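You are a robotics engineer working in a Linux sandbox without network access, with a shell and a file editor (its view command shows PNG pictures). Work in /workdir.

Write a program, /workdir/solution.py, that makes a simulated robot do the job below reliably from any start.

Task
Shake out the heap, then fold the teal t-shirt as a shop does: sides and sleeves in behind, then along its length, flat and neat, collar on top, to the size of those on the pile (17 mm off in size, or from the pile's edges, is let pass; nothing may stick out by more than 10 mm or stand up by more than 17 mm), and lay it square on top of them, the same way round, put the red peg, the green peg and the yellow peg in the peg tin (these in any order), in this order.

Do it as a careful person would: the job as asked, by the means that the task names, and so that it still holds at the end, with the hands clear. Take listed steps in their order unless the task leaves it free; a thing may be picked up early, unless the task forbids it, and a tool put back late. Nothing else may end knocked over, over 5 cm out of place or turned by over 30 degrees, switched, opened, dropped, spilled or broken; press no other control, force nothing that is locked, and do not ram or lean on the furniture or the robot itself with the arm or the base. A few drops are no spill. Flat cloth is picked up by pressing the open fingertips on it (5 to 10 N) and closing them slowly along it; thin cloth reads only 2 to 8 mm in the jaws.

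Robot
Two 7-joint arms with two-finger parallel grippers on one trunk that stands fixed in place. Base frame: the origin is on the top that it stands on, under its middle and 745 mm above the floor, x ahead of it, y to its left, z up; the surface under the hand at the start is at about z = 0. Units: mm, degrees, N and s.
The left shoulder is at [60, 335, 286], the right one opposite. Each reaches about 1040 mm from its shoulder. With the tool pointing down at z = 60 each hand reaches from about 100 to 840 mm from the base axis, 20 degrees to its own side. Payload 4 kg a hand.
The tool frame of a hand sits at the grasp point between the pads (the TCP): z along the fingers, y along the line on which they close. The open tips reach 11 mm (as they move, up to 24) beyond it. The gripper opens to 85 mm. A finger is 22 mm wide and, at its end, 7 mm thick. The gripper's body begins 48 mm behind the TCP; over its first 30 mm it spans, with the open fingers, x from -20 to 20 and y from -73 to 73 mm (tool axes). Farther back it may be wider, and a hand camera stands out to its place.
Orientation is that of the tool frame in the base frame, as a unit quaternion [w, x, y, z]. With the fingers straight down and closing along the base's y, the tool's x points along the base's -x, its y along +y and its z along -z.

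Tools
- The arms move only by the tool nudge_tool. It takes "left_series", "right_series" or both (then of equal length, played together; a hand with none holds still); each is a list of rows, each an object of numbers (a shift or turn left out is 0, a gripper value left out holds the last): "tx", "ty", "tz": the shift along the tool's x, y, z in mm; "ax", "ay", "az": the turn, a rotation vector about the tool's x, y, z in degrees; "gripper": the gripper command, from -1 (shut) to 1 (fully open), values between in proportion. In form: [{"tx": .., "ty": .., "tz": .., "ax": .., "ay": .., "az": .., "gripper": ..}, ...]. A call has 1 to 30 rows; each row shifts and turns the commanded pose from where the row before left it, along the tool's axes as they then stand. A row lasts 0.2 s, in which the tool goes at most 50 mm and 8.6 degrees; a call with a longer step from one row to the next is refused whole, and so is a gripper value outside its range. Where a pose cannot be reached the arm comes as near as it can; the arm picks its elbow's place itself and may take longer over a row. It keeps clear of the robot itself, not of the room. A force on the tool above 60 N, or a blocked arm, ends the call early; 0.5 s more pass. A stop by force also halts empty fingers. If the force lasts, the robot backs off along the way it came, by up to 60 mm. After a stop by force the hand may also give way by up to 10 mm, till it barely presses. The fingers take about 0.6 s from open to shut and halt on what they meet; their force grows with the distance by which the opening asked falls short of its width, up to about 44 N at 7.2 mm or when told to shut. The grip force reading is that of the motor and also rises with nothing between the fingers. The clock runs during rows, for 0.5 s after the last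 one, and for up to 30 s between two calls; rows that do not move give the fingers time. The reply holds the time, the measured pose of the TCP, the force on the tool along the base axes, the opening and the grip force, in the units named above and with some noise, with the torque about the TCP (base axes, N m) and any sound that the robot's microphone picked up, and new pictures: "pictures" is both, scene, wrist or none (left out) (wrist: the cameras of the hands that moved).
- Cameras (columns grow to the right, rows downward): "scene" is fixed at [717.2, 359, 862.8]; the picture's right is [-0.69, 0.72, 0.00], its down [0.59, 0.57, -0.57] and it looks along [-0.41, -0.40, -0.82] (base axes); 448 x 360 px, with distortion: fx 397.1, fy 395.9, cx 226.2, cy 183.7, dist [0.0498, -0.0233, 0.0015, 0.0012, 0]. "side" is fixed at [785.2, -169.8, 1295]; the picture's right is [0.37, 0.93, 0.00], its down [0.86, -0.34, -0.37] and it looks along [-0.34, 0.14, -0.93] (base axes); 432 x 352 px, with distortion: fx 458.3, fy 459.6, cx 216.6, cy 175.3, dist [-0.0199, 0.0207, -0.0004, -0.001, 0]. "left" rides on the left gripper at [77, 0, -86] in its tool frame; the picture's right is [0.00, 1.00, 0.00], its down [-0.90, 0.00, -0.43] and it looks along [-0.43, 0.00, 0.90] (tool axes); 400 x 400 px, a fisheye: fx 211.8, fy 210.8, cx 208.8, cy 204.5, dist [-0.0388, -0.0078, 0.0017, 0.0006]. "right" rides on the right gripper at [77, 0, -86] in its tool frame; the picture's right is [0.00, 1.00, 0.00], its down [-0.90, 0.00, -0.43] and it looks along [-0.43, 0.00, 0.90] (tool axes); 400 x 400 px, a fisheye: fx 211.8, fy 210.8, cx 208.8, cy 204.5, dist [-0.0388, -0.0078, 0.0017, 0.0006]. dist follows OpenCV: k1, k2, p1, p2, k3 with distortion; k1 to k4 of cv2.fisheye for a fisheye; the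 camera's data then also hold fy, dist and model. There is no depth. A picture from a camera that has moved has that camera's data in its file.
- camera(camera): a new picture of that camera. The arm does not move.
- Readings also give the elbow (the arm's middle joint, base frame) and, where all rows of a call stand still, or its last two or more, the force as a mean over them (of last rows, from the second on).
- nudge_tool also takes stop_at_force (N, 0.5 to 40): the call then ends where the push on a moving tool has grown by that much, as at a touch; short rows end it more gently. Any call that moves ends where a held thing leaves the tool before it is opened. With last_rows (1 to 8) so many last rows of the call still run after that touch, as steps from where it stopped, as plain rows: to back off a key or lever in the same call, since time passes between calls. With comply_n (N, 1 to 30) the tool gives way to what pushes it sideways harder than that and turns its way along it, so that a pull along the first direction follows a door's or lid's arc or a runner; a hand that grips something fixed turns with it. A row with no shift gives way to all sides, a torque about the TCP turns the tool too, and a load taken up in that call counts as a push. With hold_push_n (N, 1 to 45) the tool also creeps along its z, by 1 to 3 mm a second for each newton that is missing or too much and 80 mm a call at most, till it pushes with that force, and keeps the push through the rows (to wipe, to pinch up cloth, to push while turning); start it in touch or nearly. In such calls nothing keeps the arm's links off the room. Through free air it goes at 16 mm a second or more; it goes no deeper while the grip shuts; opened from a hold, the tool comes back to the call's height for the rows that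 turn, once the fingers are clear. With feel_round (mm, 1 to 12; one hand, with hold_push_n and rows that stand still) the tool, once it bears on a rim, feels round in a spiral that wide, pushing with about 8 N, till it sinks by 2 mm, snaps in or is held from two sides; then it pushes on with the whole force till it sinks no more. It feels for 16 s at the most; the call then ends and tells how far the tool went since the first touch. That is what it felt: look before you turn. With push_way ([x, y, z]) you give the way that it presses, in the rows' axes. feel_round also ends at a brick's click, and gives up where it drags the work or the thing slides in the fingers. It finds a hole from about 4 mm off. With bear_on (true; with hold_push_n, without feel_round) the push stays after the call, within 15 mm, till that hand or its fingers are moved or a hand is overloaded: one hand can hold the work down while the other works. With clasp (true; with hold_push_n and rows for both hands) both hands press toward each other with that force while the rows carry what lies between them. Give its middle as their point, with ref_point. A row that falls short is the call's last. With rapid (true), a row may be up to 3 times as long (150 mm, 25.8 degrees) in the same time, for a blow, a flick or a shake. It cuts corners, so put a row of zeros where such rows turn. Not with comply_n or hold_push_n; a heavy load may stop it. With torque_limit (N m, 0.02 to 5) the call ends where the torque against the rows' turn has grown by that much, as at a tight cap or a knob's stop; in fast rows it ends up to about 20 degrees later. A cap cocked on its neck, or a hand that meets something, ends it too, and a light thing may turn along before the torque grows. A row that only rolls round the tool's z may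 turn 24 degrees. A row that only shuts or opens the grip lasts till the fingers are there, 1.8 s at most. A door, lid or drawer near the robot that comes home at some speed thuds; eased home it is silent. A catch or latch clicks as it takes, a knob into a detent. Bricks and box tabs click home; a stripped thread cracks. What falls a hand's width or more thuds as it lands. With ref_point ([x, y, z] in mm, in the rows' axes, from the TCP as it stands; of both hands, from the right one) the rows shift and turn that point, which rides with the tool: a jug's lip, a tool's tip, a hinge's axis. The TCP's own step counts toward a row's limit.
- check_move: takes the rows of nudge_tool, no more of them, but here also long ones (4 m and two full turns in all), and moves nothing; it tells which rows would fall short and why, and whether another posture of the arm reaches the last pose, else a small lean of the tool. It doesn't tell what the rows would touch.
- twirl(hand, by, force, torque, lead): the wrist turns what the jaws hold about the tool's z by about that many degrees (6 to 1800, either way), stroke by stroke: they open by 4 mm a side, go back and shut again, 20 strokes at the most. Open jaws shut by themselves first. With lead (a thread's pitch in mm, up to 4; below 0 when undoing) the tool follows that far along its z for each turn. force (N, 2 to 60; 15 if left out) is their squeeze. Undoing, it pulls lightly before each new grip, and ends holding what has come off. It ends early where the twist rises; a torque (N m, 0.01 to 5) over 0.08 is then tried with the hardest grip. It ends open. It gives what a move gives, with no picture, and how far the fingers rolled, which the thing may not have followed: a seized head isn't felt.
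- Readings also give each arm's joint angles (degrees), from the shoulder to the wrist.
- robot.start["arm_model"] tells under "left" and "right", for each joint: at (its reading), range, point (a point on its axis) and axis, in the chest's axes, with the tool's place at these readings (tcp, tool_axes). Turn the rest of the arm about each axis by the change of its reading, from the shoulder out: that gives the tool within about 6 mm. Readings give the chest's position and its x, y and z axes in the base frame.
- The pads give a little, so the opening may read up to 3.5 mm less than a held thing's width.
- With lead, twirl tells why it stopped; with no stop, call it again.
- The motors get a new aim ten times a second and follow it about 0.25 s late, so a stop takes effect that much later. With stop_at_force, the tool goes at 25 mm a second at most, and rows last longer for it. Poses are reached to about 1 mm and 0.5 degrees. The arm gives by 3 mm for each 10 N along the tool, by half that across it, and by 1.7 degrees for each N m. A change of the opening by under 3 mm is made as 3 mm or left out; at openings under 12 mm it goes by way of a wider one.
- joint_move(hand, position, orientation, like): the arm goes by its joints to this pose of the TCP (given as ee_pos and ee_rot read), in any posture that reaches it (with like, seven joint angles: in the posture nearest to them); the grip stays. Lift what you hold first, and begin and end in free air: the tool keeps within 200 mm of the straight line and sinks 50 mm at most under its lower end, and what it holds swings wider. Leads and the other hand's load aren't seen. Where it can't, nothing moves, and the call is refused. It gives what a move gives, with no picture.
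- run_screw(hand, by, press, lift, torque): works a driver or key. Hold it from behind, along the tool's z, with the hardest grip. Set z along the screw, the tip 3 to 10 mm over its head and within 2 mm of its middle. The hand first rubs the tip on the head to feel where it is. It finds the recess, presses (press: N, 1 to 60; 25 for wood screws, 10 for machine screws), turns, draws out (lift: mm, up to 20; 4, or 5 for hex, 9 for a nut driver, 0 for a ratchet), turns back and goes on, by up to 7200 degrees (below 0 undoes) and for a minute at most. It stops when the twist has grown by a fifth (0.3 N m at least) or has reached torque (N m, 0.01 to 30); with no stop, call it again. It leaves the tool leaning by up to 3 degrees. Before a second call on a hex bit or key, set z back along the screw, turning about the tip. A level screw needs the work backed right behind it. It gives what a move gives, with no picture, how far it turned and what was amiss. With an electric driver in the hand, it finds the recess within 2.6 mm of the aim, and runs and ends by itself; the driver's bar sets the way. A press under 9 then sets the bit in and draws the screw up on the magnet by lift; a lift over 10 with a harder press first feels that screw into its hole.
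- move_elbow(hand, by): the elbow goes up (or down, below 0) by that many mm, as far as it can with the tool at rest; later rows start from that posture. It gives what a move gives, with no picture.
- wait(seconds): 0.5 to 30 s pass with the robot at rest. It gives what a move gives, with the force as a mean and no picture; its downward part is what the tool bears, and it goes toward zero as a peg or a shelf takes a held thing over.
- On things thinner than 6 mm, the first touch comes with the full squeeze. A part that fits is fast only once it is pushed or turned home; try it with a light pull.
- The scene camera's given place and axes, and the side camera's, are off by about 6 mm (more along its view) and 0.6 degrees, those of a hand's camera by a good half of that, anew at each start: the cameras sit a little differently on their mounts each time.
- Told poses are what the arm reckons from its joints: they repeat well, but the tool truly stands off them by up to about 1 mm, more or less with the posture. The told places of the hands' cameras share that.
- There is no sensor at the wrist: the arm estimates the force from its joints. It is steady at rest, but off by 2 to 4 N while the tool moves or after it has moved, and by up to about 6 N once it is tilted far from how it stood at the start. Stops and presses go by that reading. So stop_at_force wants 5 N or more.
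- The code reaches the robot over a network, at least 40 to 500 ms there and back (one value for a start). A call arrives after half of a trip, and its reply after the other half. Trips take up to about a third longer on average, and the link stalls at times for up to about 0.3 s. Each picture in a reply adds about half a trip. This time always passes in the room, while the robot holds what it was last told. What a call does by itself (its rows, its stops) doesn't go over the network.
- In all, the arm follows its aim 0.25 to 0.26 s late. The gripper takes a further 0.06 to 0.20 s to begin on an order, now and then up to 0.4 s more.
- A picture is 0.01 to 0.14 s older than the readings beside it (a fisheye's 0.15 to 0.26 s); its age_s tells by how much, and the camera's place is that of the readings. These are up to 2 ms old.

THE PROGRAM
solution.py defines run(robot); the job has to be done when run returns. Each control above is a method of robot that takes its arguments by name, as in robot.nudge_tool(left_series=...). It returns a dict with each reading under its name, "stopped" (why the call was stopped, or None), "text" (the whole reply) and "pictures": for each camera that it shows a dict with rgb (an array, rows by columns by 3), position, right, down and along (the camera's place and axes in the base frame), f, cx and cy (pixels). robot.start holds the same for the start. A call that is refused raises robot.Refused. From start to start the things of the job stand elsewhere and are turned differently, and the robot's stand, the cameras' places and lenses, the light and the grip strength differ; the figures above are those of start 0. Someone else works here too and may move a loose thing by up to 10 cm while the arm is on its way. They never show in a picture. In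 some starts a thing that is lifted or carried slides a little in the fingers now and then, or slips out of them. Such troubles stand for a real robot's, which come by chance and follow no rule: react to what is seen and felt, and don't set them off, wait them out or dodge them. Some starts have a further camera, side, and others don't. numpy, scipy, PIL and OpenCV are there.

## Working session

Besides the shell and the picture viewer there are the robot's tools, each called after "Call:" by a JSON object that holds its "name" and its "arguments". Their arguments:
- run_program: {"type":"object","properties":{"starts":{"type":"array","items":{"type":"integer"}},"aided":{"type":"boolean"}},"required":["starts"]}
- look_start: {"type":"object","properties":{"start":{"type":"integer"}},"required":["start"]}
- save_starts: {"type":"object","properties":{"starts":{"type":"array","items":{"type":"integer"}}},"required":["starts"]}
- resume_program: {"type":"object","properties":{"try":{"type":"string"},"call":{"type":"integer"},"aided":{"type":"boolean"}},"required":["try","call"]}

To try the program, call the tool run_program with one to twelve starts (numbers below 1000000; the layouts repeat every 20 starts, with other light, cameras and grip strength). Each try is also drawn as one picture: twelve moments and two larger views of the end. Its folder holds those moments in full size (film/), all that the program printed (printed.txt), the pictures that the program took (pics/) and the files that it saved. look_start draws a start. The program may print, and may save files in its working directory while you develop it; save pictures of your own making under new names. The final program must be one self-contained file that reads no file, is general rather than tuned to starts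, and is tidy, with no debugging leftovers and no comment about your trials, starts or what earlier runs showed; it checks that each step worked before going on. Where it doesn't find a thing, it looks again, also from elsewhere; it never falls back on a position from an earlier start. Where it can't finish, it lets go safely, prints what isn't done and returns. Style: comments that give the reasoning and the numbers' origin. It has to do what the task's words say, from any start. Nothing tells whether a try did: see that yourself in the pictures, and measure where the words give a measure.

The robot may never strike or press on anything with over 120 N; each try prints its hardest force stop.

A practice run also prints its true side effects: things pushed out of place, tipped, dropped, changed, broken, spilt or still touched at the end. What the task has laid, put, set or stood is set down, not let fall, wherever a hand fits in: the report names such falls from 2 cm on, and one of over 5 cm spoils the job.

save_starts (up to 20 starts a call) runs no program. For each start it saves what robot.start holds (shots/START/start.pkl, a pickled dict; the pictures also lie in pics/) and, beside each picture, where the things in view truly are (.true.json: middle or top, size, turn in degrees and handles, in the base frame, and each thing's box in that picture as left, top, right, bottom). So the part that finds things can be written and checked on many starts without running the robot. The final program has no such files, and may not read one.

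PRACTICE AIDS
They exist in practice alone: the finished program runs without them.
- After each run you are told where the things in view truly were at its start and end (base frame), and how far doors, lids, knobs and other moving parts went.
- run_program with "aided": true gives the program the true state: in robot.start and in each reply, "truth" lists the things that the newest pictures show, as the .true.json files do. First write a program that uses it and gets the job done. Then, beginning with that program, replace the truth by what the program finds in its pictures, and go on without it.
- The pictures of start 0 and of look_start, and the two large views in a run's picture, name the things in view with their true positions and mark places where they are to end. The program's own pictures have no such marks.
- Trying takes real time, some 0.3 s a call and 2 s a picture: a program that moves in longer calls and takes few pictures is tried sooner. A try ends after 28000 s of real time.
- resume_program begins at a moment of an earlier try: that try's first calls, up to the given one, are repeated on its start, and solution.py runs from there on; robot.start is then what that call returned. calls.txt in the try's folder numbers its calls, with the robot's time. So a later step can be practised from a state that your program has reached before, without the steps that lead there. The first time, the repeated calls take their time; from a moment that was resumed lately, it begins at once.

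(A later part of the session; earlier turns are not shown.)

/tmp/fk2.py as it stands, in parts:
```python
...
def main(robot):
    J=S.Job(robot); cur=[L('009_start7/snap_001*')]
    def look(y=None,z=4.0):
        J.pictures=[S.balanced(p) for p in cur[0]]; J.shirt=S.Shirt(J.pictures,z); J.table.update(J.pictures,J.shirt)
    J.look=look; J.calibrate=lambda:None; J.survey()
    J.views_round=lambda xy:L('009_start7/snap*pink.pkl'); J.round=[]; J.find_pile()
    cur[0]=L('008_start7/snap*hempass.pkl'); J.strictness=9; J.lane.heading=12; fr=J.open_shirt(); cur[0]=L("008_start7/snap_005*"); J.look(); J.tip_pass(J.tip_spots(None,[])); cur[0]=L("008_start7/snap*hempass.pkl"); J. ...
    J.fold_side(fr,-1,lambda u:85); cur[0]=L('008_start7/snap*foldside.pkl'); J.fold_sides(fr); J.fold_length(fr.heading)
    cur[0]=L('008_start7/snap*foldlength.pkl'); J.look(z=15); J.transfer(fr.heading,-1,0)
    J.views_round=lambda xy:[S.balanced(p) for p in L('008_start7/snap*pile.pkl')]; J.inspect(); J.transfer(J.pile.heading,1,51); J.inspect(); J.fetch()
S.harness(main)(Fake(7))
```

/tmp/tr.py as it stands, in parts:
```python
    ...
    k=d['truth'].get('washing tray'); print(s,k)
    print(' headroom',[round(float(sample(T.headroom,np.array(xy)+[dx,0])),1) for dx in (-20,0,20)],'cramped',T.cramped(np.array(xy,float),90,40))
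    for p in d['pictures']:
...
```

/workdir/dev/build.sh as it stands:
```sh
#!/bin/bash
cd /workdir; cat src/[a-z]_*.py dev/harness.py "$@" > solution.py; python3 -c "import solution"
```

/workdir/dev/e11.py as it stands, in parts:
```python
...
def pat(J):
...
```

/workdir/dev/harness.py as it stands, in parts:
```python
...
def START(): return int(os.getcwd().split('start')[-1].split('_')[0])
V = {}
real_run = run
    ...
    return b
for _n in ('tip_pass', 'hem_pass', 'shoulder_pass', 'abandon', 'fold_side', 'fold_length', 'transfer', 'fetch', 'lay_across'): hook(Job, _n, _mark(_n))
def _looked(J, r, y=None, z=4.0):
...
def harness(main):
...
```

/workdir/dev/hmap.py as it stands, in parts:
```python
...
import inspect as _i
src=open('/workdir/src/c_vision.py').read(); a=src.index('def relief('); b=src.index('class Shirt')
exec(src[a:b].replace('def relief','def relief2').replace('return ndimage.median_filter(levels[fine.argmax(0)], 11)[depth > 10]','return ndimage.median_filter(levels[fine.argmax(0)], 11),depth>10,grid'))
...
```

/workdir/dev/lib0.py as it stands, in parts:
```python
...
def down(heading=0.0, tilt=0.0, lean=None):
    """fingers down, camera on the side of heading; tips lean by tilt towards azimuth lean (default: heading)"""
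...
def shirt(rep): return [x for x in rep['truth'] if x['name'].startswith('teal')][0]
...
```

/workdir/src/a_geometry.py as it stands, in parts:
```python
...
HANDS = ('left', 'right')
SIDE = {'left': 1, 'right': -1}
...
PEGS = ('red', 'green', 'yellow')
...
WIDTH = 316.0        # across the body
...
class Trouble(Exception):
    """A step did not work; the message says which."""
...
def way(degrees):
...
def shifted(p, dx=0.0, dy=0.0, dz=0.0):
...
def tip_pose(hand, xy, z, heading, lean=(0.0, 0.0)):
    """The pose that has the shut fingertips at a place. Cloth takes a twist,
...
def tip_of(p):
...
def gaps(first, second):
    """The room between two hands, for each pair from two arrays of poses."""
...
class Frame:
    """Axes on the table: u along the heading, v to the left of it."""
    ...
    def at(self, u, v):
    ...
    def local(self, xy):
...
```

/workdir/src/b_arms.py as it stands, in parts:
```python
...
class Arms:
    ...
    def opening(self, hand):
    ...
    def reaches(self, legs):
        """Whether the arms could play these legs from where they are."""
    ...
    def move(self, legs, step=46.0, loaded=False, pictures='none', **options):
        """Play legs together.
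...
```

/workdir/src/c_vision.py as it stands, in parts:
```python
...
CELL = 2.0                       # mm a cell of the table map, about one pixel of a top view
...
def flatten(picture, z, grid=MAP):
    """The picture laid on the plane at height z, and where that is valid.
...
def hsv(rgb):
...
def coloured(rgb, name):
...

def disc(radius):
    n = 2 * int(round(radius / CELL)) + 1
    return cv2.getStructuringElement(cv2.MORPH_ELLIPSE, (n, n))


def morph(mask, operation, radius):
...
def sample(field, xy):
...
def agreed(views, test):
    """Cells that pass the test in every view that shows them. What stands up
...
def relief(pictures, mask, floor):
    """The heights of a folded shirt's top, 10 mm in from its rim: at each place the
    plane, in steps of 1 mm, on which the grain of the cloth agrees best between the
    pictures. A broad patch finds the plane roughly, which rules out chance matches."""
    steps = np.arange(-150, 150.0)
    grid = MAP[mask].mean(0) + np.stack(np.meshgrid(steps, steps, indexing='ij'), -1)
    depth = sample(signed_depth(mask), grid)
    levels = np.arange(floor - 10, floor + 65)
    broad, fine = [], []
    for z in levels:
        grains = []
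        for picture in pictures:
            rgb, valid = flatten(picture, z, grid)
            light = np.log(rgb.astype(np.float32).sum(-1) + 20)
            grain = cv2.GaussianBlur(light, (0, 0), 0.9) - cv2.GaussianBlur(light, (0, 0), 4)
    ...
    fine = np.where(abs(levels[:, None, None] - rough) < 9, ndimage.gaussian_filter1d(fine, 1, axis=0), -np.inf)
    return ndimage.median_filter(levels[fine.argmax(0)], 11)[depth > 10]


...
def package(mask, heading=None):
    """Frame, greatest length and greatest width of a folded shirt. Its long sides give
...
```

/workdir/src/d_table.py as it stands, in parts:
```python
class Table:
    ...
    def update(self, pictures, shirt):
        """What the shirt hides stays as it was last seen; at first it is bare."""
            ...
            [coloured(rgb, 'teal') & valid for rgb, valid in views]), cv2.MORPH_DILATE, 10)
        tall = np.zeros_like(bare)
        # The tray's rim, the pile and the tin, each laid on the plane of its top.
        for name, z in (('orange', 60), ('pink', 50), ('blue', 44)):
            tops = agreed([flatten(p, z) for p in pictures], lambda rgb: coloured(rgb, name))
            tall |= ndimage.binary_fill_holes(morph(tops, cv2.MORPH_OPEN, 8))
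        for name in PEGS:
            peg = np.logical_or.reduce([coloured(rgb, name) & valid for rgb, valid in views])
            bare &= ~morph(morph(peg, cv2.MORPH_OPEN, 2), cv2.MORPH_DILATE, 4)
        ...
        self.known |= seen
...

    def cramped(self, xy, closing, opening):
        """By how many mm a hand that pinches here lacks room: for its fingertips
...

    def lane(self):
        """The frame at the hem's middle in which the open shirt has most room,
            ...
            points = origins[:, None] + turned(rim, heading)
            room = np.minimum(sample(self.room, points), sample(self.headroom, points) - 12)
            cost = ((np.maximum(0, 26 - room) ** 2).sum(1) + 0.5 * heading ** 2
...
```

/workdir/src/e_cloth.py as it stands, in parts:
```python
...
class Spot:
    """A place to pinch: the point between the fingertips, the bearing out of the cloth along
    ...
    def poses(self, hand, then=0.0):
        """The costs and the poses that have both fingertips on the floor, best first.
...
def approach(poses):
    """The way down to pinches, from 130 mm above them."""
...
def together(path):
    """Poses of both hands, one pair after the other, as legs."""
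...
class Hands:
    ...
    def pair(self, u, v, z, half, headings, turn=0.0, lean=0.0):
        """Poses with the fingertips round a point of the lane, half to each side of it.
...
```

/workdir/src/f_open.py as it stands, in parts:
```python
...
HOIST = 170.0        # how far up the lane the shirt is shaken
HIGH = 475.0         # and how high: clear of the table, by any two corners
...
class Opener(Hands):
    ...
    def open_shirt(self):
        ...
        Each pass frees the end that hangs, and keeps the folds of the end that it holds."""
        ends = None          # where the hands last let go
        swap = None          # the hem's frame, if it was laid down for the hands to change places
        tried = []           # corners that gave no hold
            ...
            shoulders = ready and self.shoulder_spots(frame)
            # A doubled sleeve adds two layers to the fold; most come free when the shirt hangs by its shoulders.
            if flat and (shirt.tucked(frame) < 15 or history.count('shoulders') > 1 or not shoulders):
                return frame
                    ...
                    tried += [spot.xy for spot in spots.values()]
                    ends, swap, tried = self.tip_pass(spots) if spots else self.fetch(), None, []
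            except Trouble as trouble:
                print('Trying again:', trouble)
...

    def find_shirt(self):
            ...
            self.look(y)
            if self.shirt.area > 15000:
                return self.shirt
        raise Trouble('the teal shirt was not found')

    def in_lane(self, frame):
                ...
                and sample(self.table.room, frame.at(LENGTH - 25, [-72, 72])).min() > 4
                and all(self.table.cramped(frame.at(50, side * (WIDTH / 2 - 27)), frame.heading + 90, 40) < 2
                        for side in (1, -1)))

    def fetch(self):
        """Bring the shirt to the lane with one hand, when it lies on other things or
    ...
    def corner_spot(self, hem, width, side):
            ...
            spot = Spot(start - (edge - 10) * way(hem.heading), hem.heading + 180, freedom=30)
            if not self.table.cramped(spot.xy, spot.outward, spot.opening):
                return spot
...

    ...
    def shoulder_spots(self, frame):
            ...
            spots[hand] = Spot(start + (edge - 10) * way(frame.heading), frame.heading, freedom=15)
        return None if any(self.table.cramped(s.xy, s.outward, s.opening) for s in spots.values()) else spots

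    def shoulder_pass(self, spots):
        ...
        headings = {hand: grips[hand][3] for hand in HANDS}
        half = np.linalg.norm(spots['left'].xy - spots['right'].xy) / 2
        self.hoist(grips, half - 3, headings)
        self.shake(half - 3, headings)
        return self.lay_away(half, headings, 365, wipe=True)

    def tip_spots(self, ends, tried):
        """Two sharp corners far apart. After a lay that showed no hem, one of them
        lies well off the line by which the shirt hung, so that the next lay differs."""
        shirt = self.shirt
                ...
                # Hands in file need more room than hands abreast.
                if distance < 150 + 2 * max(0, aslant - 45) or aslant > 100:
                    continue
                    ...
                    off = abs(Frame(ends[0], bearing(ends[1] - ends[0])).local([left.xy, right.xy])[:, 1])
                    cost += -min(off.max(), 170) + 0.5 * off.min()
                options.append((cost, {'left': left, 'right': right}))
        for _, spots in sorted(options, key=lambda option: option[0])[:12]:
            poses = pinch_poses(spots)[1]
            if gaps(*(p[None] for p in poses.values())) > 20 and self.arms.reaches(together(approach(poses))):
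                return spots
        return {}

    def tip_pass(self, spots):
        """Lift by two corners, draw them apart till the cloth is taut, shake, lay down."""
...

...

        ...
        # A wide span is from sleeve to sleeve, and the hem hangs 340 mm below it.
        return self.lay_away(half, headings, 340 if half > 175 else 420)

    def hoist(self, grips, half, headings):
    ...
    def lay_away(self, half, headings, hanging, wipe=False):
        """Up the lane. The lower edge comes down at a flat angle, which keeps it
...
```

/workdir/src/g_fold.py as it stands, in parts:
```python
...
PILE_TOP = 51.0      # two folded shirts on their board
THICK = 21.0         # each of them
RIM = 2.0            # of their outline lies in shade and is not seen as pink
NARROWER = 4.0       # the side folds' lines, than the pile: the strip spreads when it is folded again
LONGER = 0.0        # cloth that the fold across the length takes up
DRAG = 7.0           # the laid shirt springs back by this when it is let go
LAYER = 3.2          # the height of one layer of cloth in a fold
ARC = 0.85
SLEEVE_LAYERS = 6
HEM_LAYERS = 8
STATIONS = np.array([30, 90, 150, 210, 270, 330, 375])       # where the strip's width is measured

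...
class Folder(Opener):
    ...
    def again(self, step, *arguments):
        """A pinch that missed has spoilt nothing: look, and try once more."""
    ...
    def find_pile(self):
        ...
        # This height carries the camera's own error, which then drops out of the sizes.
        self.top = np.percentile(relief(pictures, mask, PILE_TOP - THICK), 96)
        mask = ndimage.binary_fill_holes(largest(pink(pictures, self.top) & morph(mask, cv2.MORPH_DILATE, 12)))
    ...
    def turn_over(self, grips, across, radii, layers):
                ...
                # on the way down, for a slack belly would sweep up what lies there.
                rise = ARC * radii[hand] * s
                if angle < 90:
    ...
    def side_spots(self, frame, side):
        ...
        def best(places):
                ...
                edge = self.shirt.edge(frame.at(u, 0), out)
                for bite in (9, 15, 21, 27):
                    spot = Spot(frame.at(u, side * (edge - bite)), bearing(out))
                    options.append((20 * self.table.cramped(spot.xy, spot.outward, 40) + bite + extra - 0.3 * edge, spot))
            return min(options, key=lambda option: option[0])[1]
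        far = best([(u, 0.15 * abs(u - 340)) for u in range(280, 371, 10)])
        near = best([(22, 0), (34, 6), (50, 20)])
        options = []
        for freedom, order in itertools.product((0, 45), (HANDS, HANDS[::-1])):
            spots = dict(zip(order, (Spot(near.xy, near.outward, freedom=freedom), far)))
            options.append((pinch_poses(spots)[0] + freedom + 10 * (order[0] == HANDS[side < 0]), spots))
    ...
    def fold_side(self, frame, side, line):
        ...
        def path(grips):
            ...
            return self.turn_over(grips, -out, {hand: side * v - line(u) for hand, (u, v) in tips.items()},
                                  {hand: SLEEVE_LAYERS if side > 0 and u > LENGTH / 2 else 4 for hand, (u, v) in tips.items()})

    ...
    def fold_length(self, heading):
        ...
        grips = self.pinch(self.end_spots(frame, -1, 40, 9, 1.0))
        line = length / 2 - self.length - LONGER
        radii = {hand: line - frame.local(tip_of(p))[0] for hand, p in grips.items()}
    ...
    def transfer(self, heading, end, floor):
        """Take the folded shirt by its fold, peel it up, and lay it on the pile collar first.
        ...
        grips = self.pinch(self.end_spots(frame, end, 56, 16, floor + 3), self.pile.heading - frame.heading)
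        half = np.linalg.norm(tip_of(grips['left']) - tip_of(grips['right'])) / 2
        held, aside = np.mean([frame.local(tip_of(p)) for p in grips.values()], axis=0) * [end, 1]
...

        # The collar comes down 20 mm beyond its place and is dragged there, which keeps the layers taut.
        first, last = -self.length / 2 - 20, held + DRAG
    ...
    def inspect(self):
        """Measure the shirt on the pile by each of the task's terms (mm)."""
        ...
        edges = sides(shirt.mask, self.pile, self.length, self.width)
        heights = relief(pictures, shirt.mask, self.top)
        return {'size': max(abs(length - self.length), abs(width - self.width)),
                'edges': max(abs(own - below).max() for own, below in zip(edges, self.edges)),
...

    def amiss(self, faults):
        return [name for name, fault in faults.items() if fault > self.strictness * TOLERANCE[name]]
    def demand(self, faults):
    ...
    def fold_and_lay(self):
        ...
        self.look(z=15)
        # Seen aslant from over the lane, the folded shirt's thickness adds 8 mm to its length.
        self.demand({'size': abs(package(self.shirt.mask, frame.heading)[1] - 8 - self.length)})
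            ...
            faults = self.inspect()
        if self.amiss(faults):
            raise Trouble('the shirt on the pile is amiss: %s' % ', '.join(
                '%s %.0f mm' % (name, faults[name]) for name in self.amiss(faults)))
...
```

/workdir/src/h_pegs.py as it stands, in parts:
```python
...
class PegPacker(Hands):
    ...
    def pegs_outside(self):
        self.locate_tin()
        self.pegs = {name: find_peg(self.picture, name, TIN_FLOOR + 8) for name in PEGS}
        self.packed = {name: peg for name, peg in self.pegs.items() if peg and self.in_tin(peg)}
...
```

```bash
cd /workdir; mkdir -p old/src_run013; cp src/*.py old/src_run013/; cat > dev/ed.py <<'E'
def sub(f,a,b):
    f='/workdir/src/'+f; s=open(f).read(); assert s.count(a)==1,(f,s.count(a),a); open(f,'w').write(s.replace(a,b))
def cut(f,a,b,new):
    f='/workdir/src/'+f; s=open(f).read(); i=s.index(a); j=s.index(b,i) if b else len(s); open(f,'w').write(s[:i]+new+s[j:])
A,B,C,D,E,F,G,H,I='a_geometry.py b_arms.py c_vision.py d_table.py e_cloth.py f_open.py g_fold.py h_pegs.py i_job.py'.split()
E
python3 - <<'X'
import sys; sys.path.insert(0,'dev')
from ed import *
sub(C,'''def disc(radius):''','''def tray(rgb):
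    """The orange tray has under 0.71 as much green as red, the wood over 0.75.
    Its floor may glare, so the hull of each patch of over 20 cm2 is taken."""
    cells = (abs(hsv(rgb)[0] - 20) < 13) & (rgb[..., 1] < 0.71 * rgb[..., 0])
    contours, _ = cv2.findContours(morph(cells, cv2.MORPH_OPEN, 4).astype(np.uint8), cv2.RETR_EXTERNAL, cv2.CHAIN_APPROX_SIMPLE)
    hulls = np.zeros(cells.shape, np.uint8)
    for contour in contours:
        if cv2.contourArea(contour) * CELL ** 2 > 2000:
            cv2.fillConvexPoly(hulls, cv2.convexHull(contour), 1)
    return hulls > 0


def disc(radius):''')
sub(C,'''    """The heights of a folded shirt's top, 10 mm in from its rim: at each place the''','''    """Points (x, y, z) of a folded shirt's top, 10 mm in from its rim: at each place the''')
sub(C,"    return ndimage.median_filter(levels[fine.argmax(0)], 11)[depth > 10]","    return np.dstack([grid, ndimage.median_filter(levels[fine.argmax(0)], 11)])[depth > 10]")
cut(D,"        tall = np.zeros_like(bare)\n","        for name in PEGS",'''        # The tray's rim, the pile and the tin, each laid on the plane of its top.
        tall = agreed([flatten(p, 60) for p in pictures], tray)
        for name, z in (('pink', 50), ('blue', 44)):
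            tops = agreed([flatten(p, z) for p in pictures], lambda rgb: coloured(rgb, name))
            tall |= ndimage.binary_fill_holes(morph(tops, cv2.MORPH_OPEN, 8))
''')
cut(D,"    def cramped(","    def lane(",'''    def walled(self, spot):
        """By how many mm the knuckles, 30 mm beyond the jaws' opening, lack room beside tall things."""
        knuckles = Frame(spot.xy, spot.outward).at(np.array([[-1], [1]]) * (spot.opening / 2 + 30), [-20, 20])
        return max(0, 4 - sample(self.headroom, knuckles).min())

    def cramped(self, spot):
        """By how many mm a pinch lacks room, for its knuckles or for its fingertips on the bare top."""
        tips = Frame(spot.xy, spot.outward).at(np.array([[-1], [1]]) * (spot.opening / 2 + 7), [-11, 11])
        return max(self.walled(spot), 4 - sample(self.room, tips).min())

''')
s=open('src/'+F).read()
s=s.replace("self.table.cramped(spot.xy, spot.outward, spot.opening)","self.table.cramped(spot)").replace("self.table.cramped(s.xy, s.outward, s.opening) for s in","self.table.cramped(spot) for spot in")
s=s.replace("self.table.cramped(frame.at(50, side * (WIDTH / 2 - 27)), frame.heading + 90, 40) < 2","self.table.cramped(Spot(frame.at(50, side * (WIDTH / 2 - 27)), frame.heading + 90)) < 2")
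open('src/'+F,'w').write(s)
sub(F,"history.count('shoulders') > 1","'shoulders' in history")
sub(F,"most come free when","half of them come free when")
sub(F,'''            if self.shirt.area > 15000:
                return''','''            if self.shirt.area > 15000:
                # The things round the lane may have been moved.
                self.lane = self.table.lane()
                return''')
sub(F,"        ends = None          # where the hands last let go\n","        ends = None          # where the hands last let go; after a pass by two tips, the newer one first\n")
sub(F,'''                    ends, swap, tried = self.tip_pass(spots) if spots else self.fetch(), None, []
''','''                    ends, swap, tried = self.tip_pass(spots, ends) if spots else self.fetch(), None, []
''')
sub(F,'''        """Two sharp corners far apart. After a lay that showed no hem, one of them
        lies well off the line by which the shirt hung, so that the next lay differs."""''','''        """Two sharp corners far apart. After a lay that showed no hem, they are the corner
        that hung lowest and the newer of the two that were held: what hangs lowest is a
        true corner of the shirt, so that both soon are."""''')
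sub(F,"distance < 150 + 2 * max(0, aslant - 45)","distance < 150 + max(0, aslant - 45)")
sub(F,'''                    cost += -min(off.max(), 170) + 0.5 * off.min()
''','''                    kept = np.linalg.norm([left.xy, right.xy] - ends[0], axis=1).min()
                    cost += -1.3 * min(off.max(), 170) + 0.5 * off.min() + 0.7 * min(kept, 250)
''')
sub(F,'''            if gaps(*(p[None] for p in poses.values())) > 20 and self.arms.reaches(together(approach(poses))):
''','''            half = np.linalg.norm(spots['left'].xy - spots['right'].xy) / 2
            path = approach(poses) + [self.pair(HOIST, 0, HIGH, half, dict.fromkeys(HANDS, self.lane.heading), lean=15)]
            if gaps(*(p[None] for p in poses.values())) > 20 and self.arms.reaches(together(path)):
''')
sub(F,"    def tip_pass(self, spots):","    def tip_pass(self, spots, before):")
sub(F,'''        return self.lay_away(half, headings, 340 if half > 175 else 420)
''','''        ends = self.lay_away(half, headings, 340 if half > 175 else 420)
        moved = [min(np.linalg.norm(spots[hand].xy - end) for end in before or ends) for hand in HANDS]
        return ends if moved[0] > moved[1] else ends[::-1]
''')
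cut(G,"NARROWER =","STATIONS",'''LAYER = 3.2          # the height of one layer of cloth in a fold
NARROWER = 4.0       # the side folds' lines, than the pile: the strip spreads when it is folded again
DRAG = 7.0           # the laid shirt springs back by this when it is let go
''')
sub(G,"rise = ARC *","rise = 0.85 *")
sub(G,"SLEEVE_LAYERS if","7 if"); sub(G,"HEM_LAYERS","8"); sub(G," - self.length - LONGER"," - self.length")
sub(G,"self.table.cramped(spot.xy, spot.outward, 40)","self.table.cramped(spot)")
sub(G,'''        near = best([(22, 0), (34, 6), (50, 20)])
''','''        near = best([(22, 0), (34, 6), (50, 20)])
        if max(self.table.walled(near), self.table.walled(far)) > 4:
            raise Trouble('there is no room for a hand beside the shirt')
''')
sub(G,"np.percentile(relief(pictures, mask, PILE_TOP - THICK), 96)","np.percentile(relief(pictures, mask, PILE_TOP - THICK)[:, 2], 96)")
cut(G,"        half = np.linalg.norm(tip_of(grips['left'])","        # The collar comes down 20",'''        tips = {hand: frame.local(tip_of(p)) * [end, 1] for hand, p in grips.items()}
        held = np.mean([u for u, _ in tips.values()])
        hang = length - 36

        def over(place, u, z):
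            # The wrists stay out beyond x = 330, else the left arm would meet the right shoulder.
            lean = np.degrees(np.arcsin(np.clip(330 - place.at(u, 0)[0], 0, 200) / 334))
            # If the fold is askew, so are the hands, and the shirt's sides hang plumb and lie square.
            c, s = way(np.interp(z, [PILE_TOP + 40, hang + PILE_TOP], [0, 90]))
            c *= 1 if place is self.pile else end
            return {hand: tip_pose(hand, place.at(u + c * (along - held), aside), z + s * (along - held),
                                   grips[hand][3] + place.heading - frame.heading,
                                   -SIDE[hand] * 6 * way(place.heading + 90) - lean * way(place.heading))
                    for hand, (along, aside) in tips.items()}

''')
sub(G,'''        heights = relief(pictures, shirt.mask, self.top)
''','''        self.surface = relief(pictures, shirt.mask, self.top)
        heights = self.surface[:, 2]
''')
sub(G,'''    def amiss(self, faults):''','''    def pat(self):
        """Press the highest places down. The layers arch over the sleeves, and stay flat once pressed."""
        points = self.surface
        level = min(np.median(points[:, 2]), self.top + THICK) + 10
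        for _ in range(5):
            high = points[points[:, 2] >= max(level, points[:, 2].max() - 1), :2]
            if not len(high):
                break
            xy = high[np.argmin(np.linalg.norm(high - np.median(high, axis=0), axis=1))]
            points = points[np.linalg.norm(points[:, :2] - xy, axis=1) > 32]
            above = tip_pose('right', xy, PILE_TOP + 48, self.pile.heading)
            self.arms.move({'right': [(above, 20), (above, 20, 2)]})
            # 12 N squeeze the folded shirt to about 9 mm.
            self.arms.move({'right': [shifted(above, dz=-41)]}, step=5, stop_at_force=12)
            self.arms.move({'right': [above]})

    def amiss(self, faults):''')
cut(G,"        # Seen aslant from over the lane","        if self.amiss(faults):\n            raise Trouble('the shirt on",'''        # The fold is still a loose roll, which gives 6 to 18 mm of length when the shirt hangs by it.
        self.demand({'size': abs(package(self.shirt.mask, frame.heading)[1] + 12 - self.length) - 6})
        self.again(self.transfer, frame.heading, -1, 0)
        faults = self.inspect()
        for _ in range(3):
            if set(self.amiss(faults)) - {'stands up'}:
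                self.transfer(self.pile.heading, 1, PILE_TOP)
                faults = self.inspect()
        for limit in (11, 13, 13):
            if faults['stands up'] > limit and set(self.amiss(faults)) <= {'stands up'}:
                self.pat()
                faults = self.inspect()
''')
X
sed -i "s/^exec(src\[a:b\].*/exec(src[a:b].replace('def relief','def relief2').replace('return np.dstack([grid, ndimage.median_filter(levels[fine.argmax(0)], 11)])[depth > 10]','return ndimage.median_filter(levels[fine.argmax(0)], 11),depth>10,grid'))/" dev/hmap.py
sed -i "s/T.cramped(np.array(xy,float),90,40)/T.walled(Spot(xy,90)),T.lane().origin,T.lane().heading,d['lane']/" /tmp/tr.py; python3 /tmp/tr.py
```

```text
86 {'name': 'washing tray', 'centre': [271.0, 345.0, 30.0], 'size': [295.0, 225.0, 60.0], 'yaw': -179.0, 'tilt': 0, 'foot_top_z': [0.0, 60.0]}
 headroom [26.0, 26.0, 26.0] cramped 28.0 [265.  24.] 0.0 (array([265.,  36.]), -3.0)
88 {'name': 'washing tray', 'centre': [284.0, 256.0, 30.0], 'size': [295.0, 225.0, 60.0], 'yaw': 175.0, 'tilt': 0, 'foot_top_z': [0.0, 60.0]}
 headroom [29.4, 28.2, 27.0] cramped 27.0 [225. -51.] 0.0 (array([220., -48.]), 3.0)
97 {'name': 'washing tray', 'centre': [334.0, 383.0, 30.0], 'size': [295.0, 225.0, 60.0], 'yaw': -172.0, 'tilt': 0, 'foot_top_z': [0.0, 60.0]}
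 headroom [27.0, 29.0, 31.2] cramped 26.984498977661133 [270.  60.] 0.0 (array([270.,  72.]), 0.0)
```

View /workdir/view/a.png

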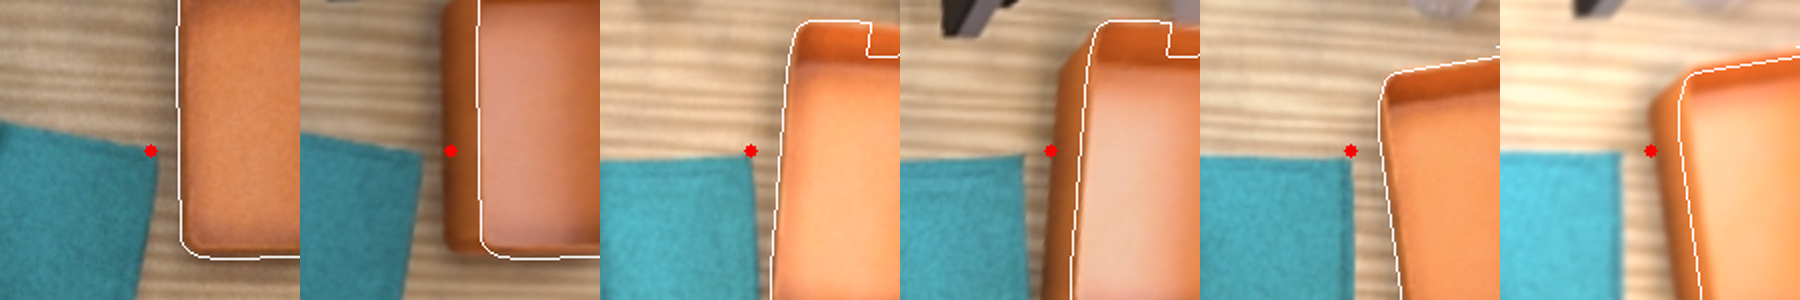

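```bash
cd /workdir; python3 - <<'X'
import sys; sys.path.insert(0,'dev')
from ed import *
sub(D,'the knuckles, 30 mm beyond the jaws\' opening, lack room beside tall things.','the knuckles lack room beside tall things. At the height\n        of the tray\'s rim they stand 26 mm beyond the jaws\' opening.')
sub(D,"spot.opening / 2 + 30","spot.opening / 2 + 26"); sub(D,"points) - 12)","points) - 16)")
sub(F,"WIDTH / 2 - 27","WIDTH / 2 - 33"); sub(G,"(9, 15, 21, 27)","(9, 15, 21, 27, 33)")
X
sed -i "s/'fetch', 'lay_across')/'fetch', 'lay_across', 'pat', 'pack_pegs')/" dev/harness.py
cat > dev/e12.py <<'E'

def main(robot):
    S = START(); V.update(dict(limit=600), **VARIANTS.get(S, {})); print(V)
    globals().update({k: v for k, v in V.items() if k.isupper()})
    real_run(robot)
VARIANTS = {}
run = harness(main)
E
sed -i 's/J.tip_pass(J.tip_spots(None,\[\]))/J.tip_spots(J.tip_pass(J.tip_spots(None,[]),None),[])/; s/J.inspect(); J.fetch()/J.inspect(); J.pat(); J.fetch()/' /tmp/fk2.py
dev/build.sh dev/e12.py && python3 /tmp/fk2.py 2>&1 | tail -3; grep -A12 "== pat" /tmp/fk/x_start7/log.txt | cut -c1-160;  grep -A8 "== transfer" /tmp/fk/x_start7/log.txt | cut -c1-160
```

```text
    raise Trouble('the shirt would not lie open')
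solution.Trouble: the shirt would not lie open
```

```bash
cd /workdir; sed -i 's/J.lane.heading=12;/J.in_lane=lambda f:True;/' /tmp/fk2.py; python3 /tmp/fk2.py 2>&1 | tail -3; grep -A6 "== pat" /tmp/fk/x_start7/log.txt | cut -c1-160;  grep -A7 "== transfer" /tmp/fk/x_start7/log.txt | cut -c1-160
```

```text
real 11 
== pat
   #63 11/126.2 pat n15 L[452,-20,159] w40.0 f[0,0,0] j[-70,92,148] e662 R[264,-118,124] w20.0 f[0,0,0] j[-12,84,136] e693 |
   #64 11/128.5 pat n9 L[452,-20,159] w40.0 f[0,0,0] j[-70,92,148] e662 R[264,-118,83] w20.0 f[0,0,0] j[-12,84,136] e693 |
   #65 11/129.2 pat n1 L[452,-20,159] w40.0 f[0,0,0] j[-70,92,148] e662 R[264,-118,124] w20.0 f[0,0,0] j[-12,84,136] e693 |
   #66 11/130.5 pat n4 L[452,-20,159] w40.0 f[0,0,0] j[-70,92,148] e662 R[254,-57,124] w20.0 f[0,0,0] j[-12,84,136] e693 |
   #67 11/132.8 pat n9 L[452,-20,159] w40.0 f[0,0,0] j[-70,92,148] e662 R[254,-57,83] w20.0 f[0,0,0] j[-12,84,136] e693 |
   #68 11/133.5 pat n1 L[452,-20,159] w40.0 f[0,0,0] j[-70,92,148] e662 R[254,-57,124] w20.0 f[0,0,0] j[-12,84,136] e693 |
== transfer
package [332.8 229.2] 15.4 218.5 199.6
   #51 7/95.2 pinch n13 L[237,272,40] w56.0 f[0,0,0] j[-70,92,148] e662 R[274,135,40] w56.0 f[0,0,0] j[-12,84,136] e693 |
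   #52 7/96.1 pinch n2 L[237,272,26] w56.0 f[0,0,0] j[-70,92,148] e662 R[274,135,26] w56.0 f[0,0,0] j[-12,84,136] e693 |
   #53 7/98.2 pinch n8 L[259,285,29] w3.5 f[0,0,0] j[-70,92,148] e662 R[299,142,29] w3.5 f[0,0,0] j[-12,84,136] e693 |
   #54 7/103.5 transfer n24 L[213,-29,307] w3.5 f[0,0,0] j[-70,92,148] e662 R[226,-182,305] w3.5 f[0,0,0] j[-12,84,136] e693 |
   #55 7/106.8 transfer n14 L[402,-13,89] w3.5 f[0,0,0] j[-70,92,148] e662 R[413,-166,89] w3.5 f[0,0,0] j[-12,84,136] e693 |
   #56 7/109.1 release n9 L[442,-9,159] w40.0 f[0,0,0] j[-70,92,148] e662 R[453,-163,159] w40.0 f[0,0,0] j[-12,84,136] e693 |
--
== transfer
package [ 347.8 -101.6] 5.9 220.3 209.4
   #57 9/110.8 pinch n6 L[433,-21,88] w56.0 f[0,0,0] j[-70,92,148] e662 R[447,-163,88] w56.0 f[0,0,0] j[-12,84,136] e693 |
   #58 9/111.7 pinch n2 L[433,-21,74] w56.0 f[0,0,0] j[-70,92,148] e662 R[447,-163,74] w56.0 f[0,0,0] j[-12,84,136] e693 |
   #59 9/113.8 pinch n8 L[407,-24,77] w3.5 f[0,0,0] j[-70,92,148] e662 R[421,-165,77] w3.5 f[0,0,0] j[-12,84,136] e693 |
   #60 9/116.9 transfer n13 L[214,-40,308] w3.5 f[0,0,0] j[-70,92,148] e662 R[226,-187,308] w3.5 f[0,0,0] j[-12,84,136] e693 |
   #61 9/120.4 transfer n15 L[412,-23,89] w3.5 f[0,0,0] j[-70,92,148] e662 R[424,-170,89] w3.5 f[0,0,0] j[-12,84,136] e693 |
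   #62 9/122.7 release n9 L[452,-20,159] w40.0 f[0,0,0] j[-70,92,148] e662 R[464,-166,159] w40.0 f[0,0,0] j[-12,84,136] e693 |
```

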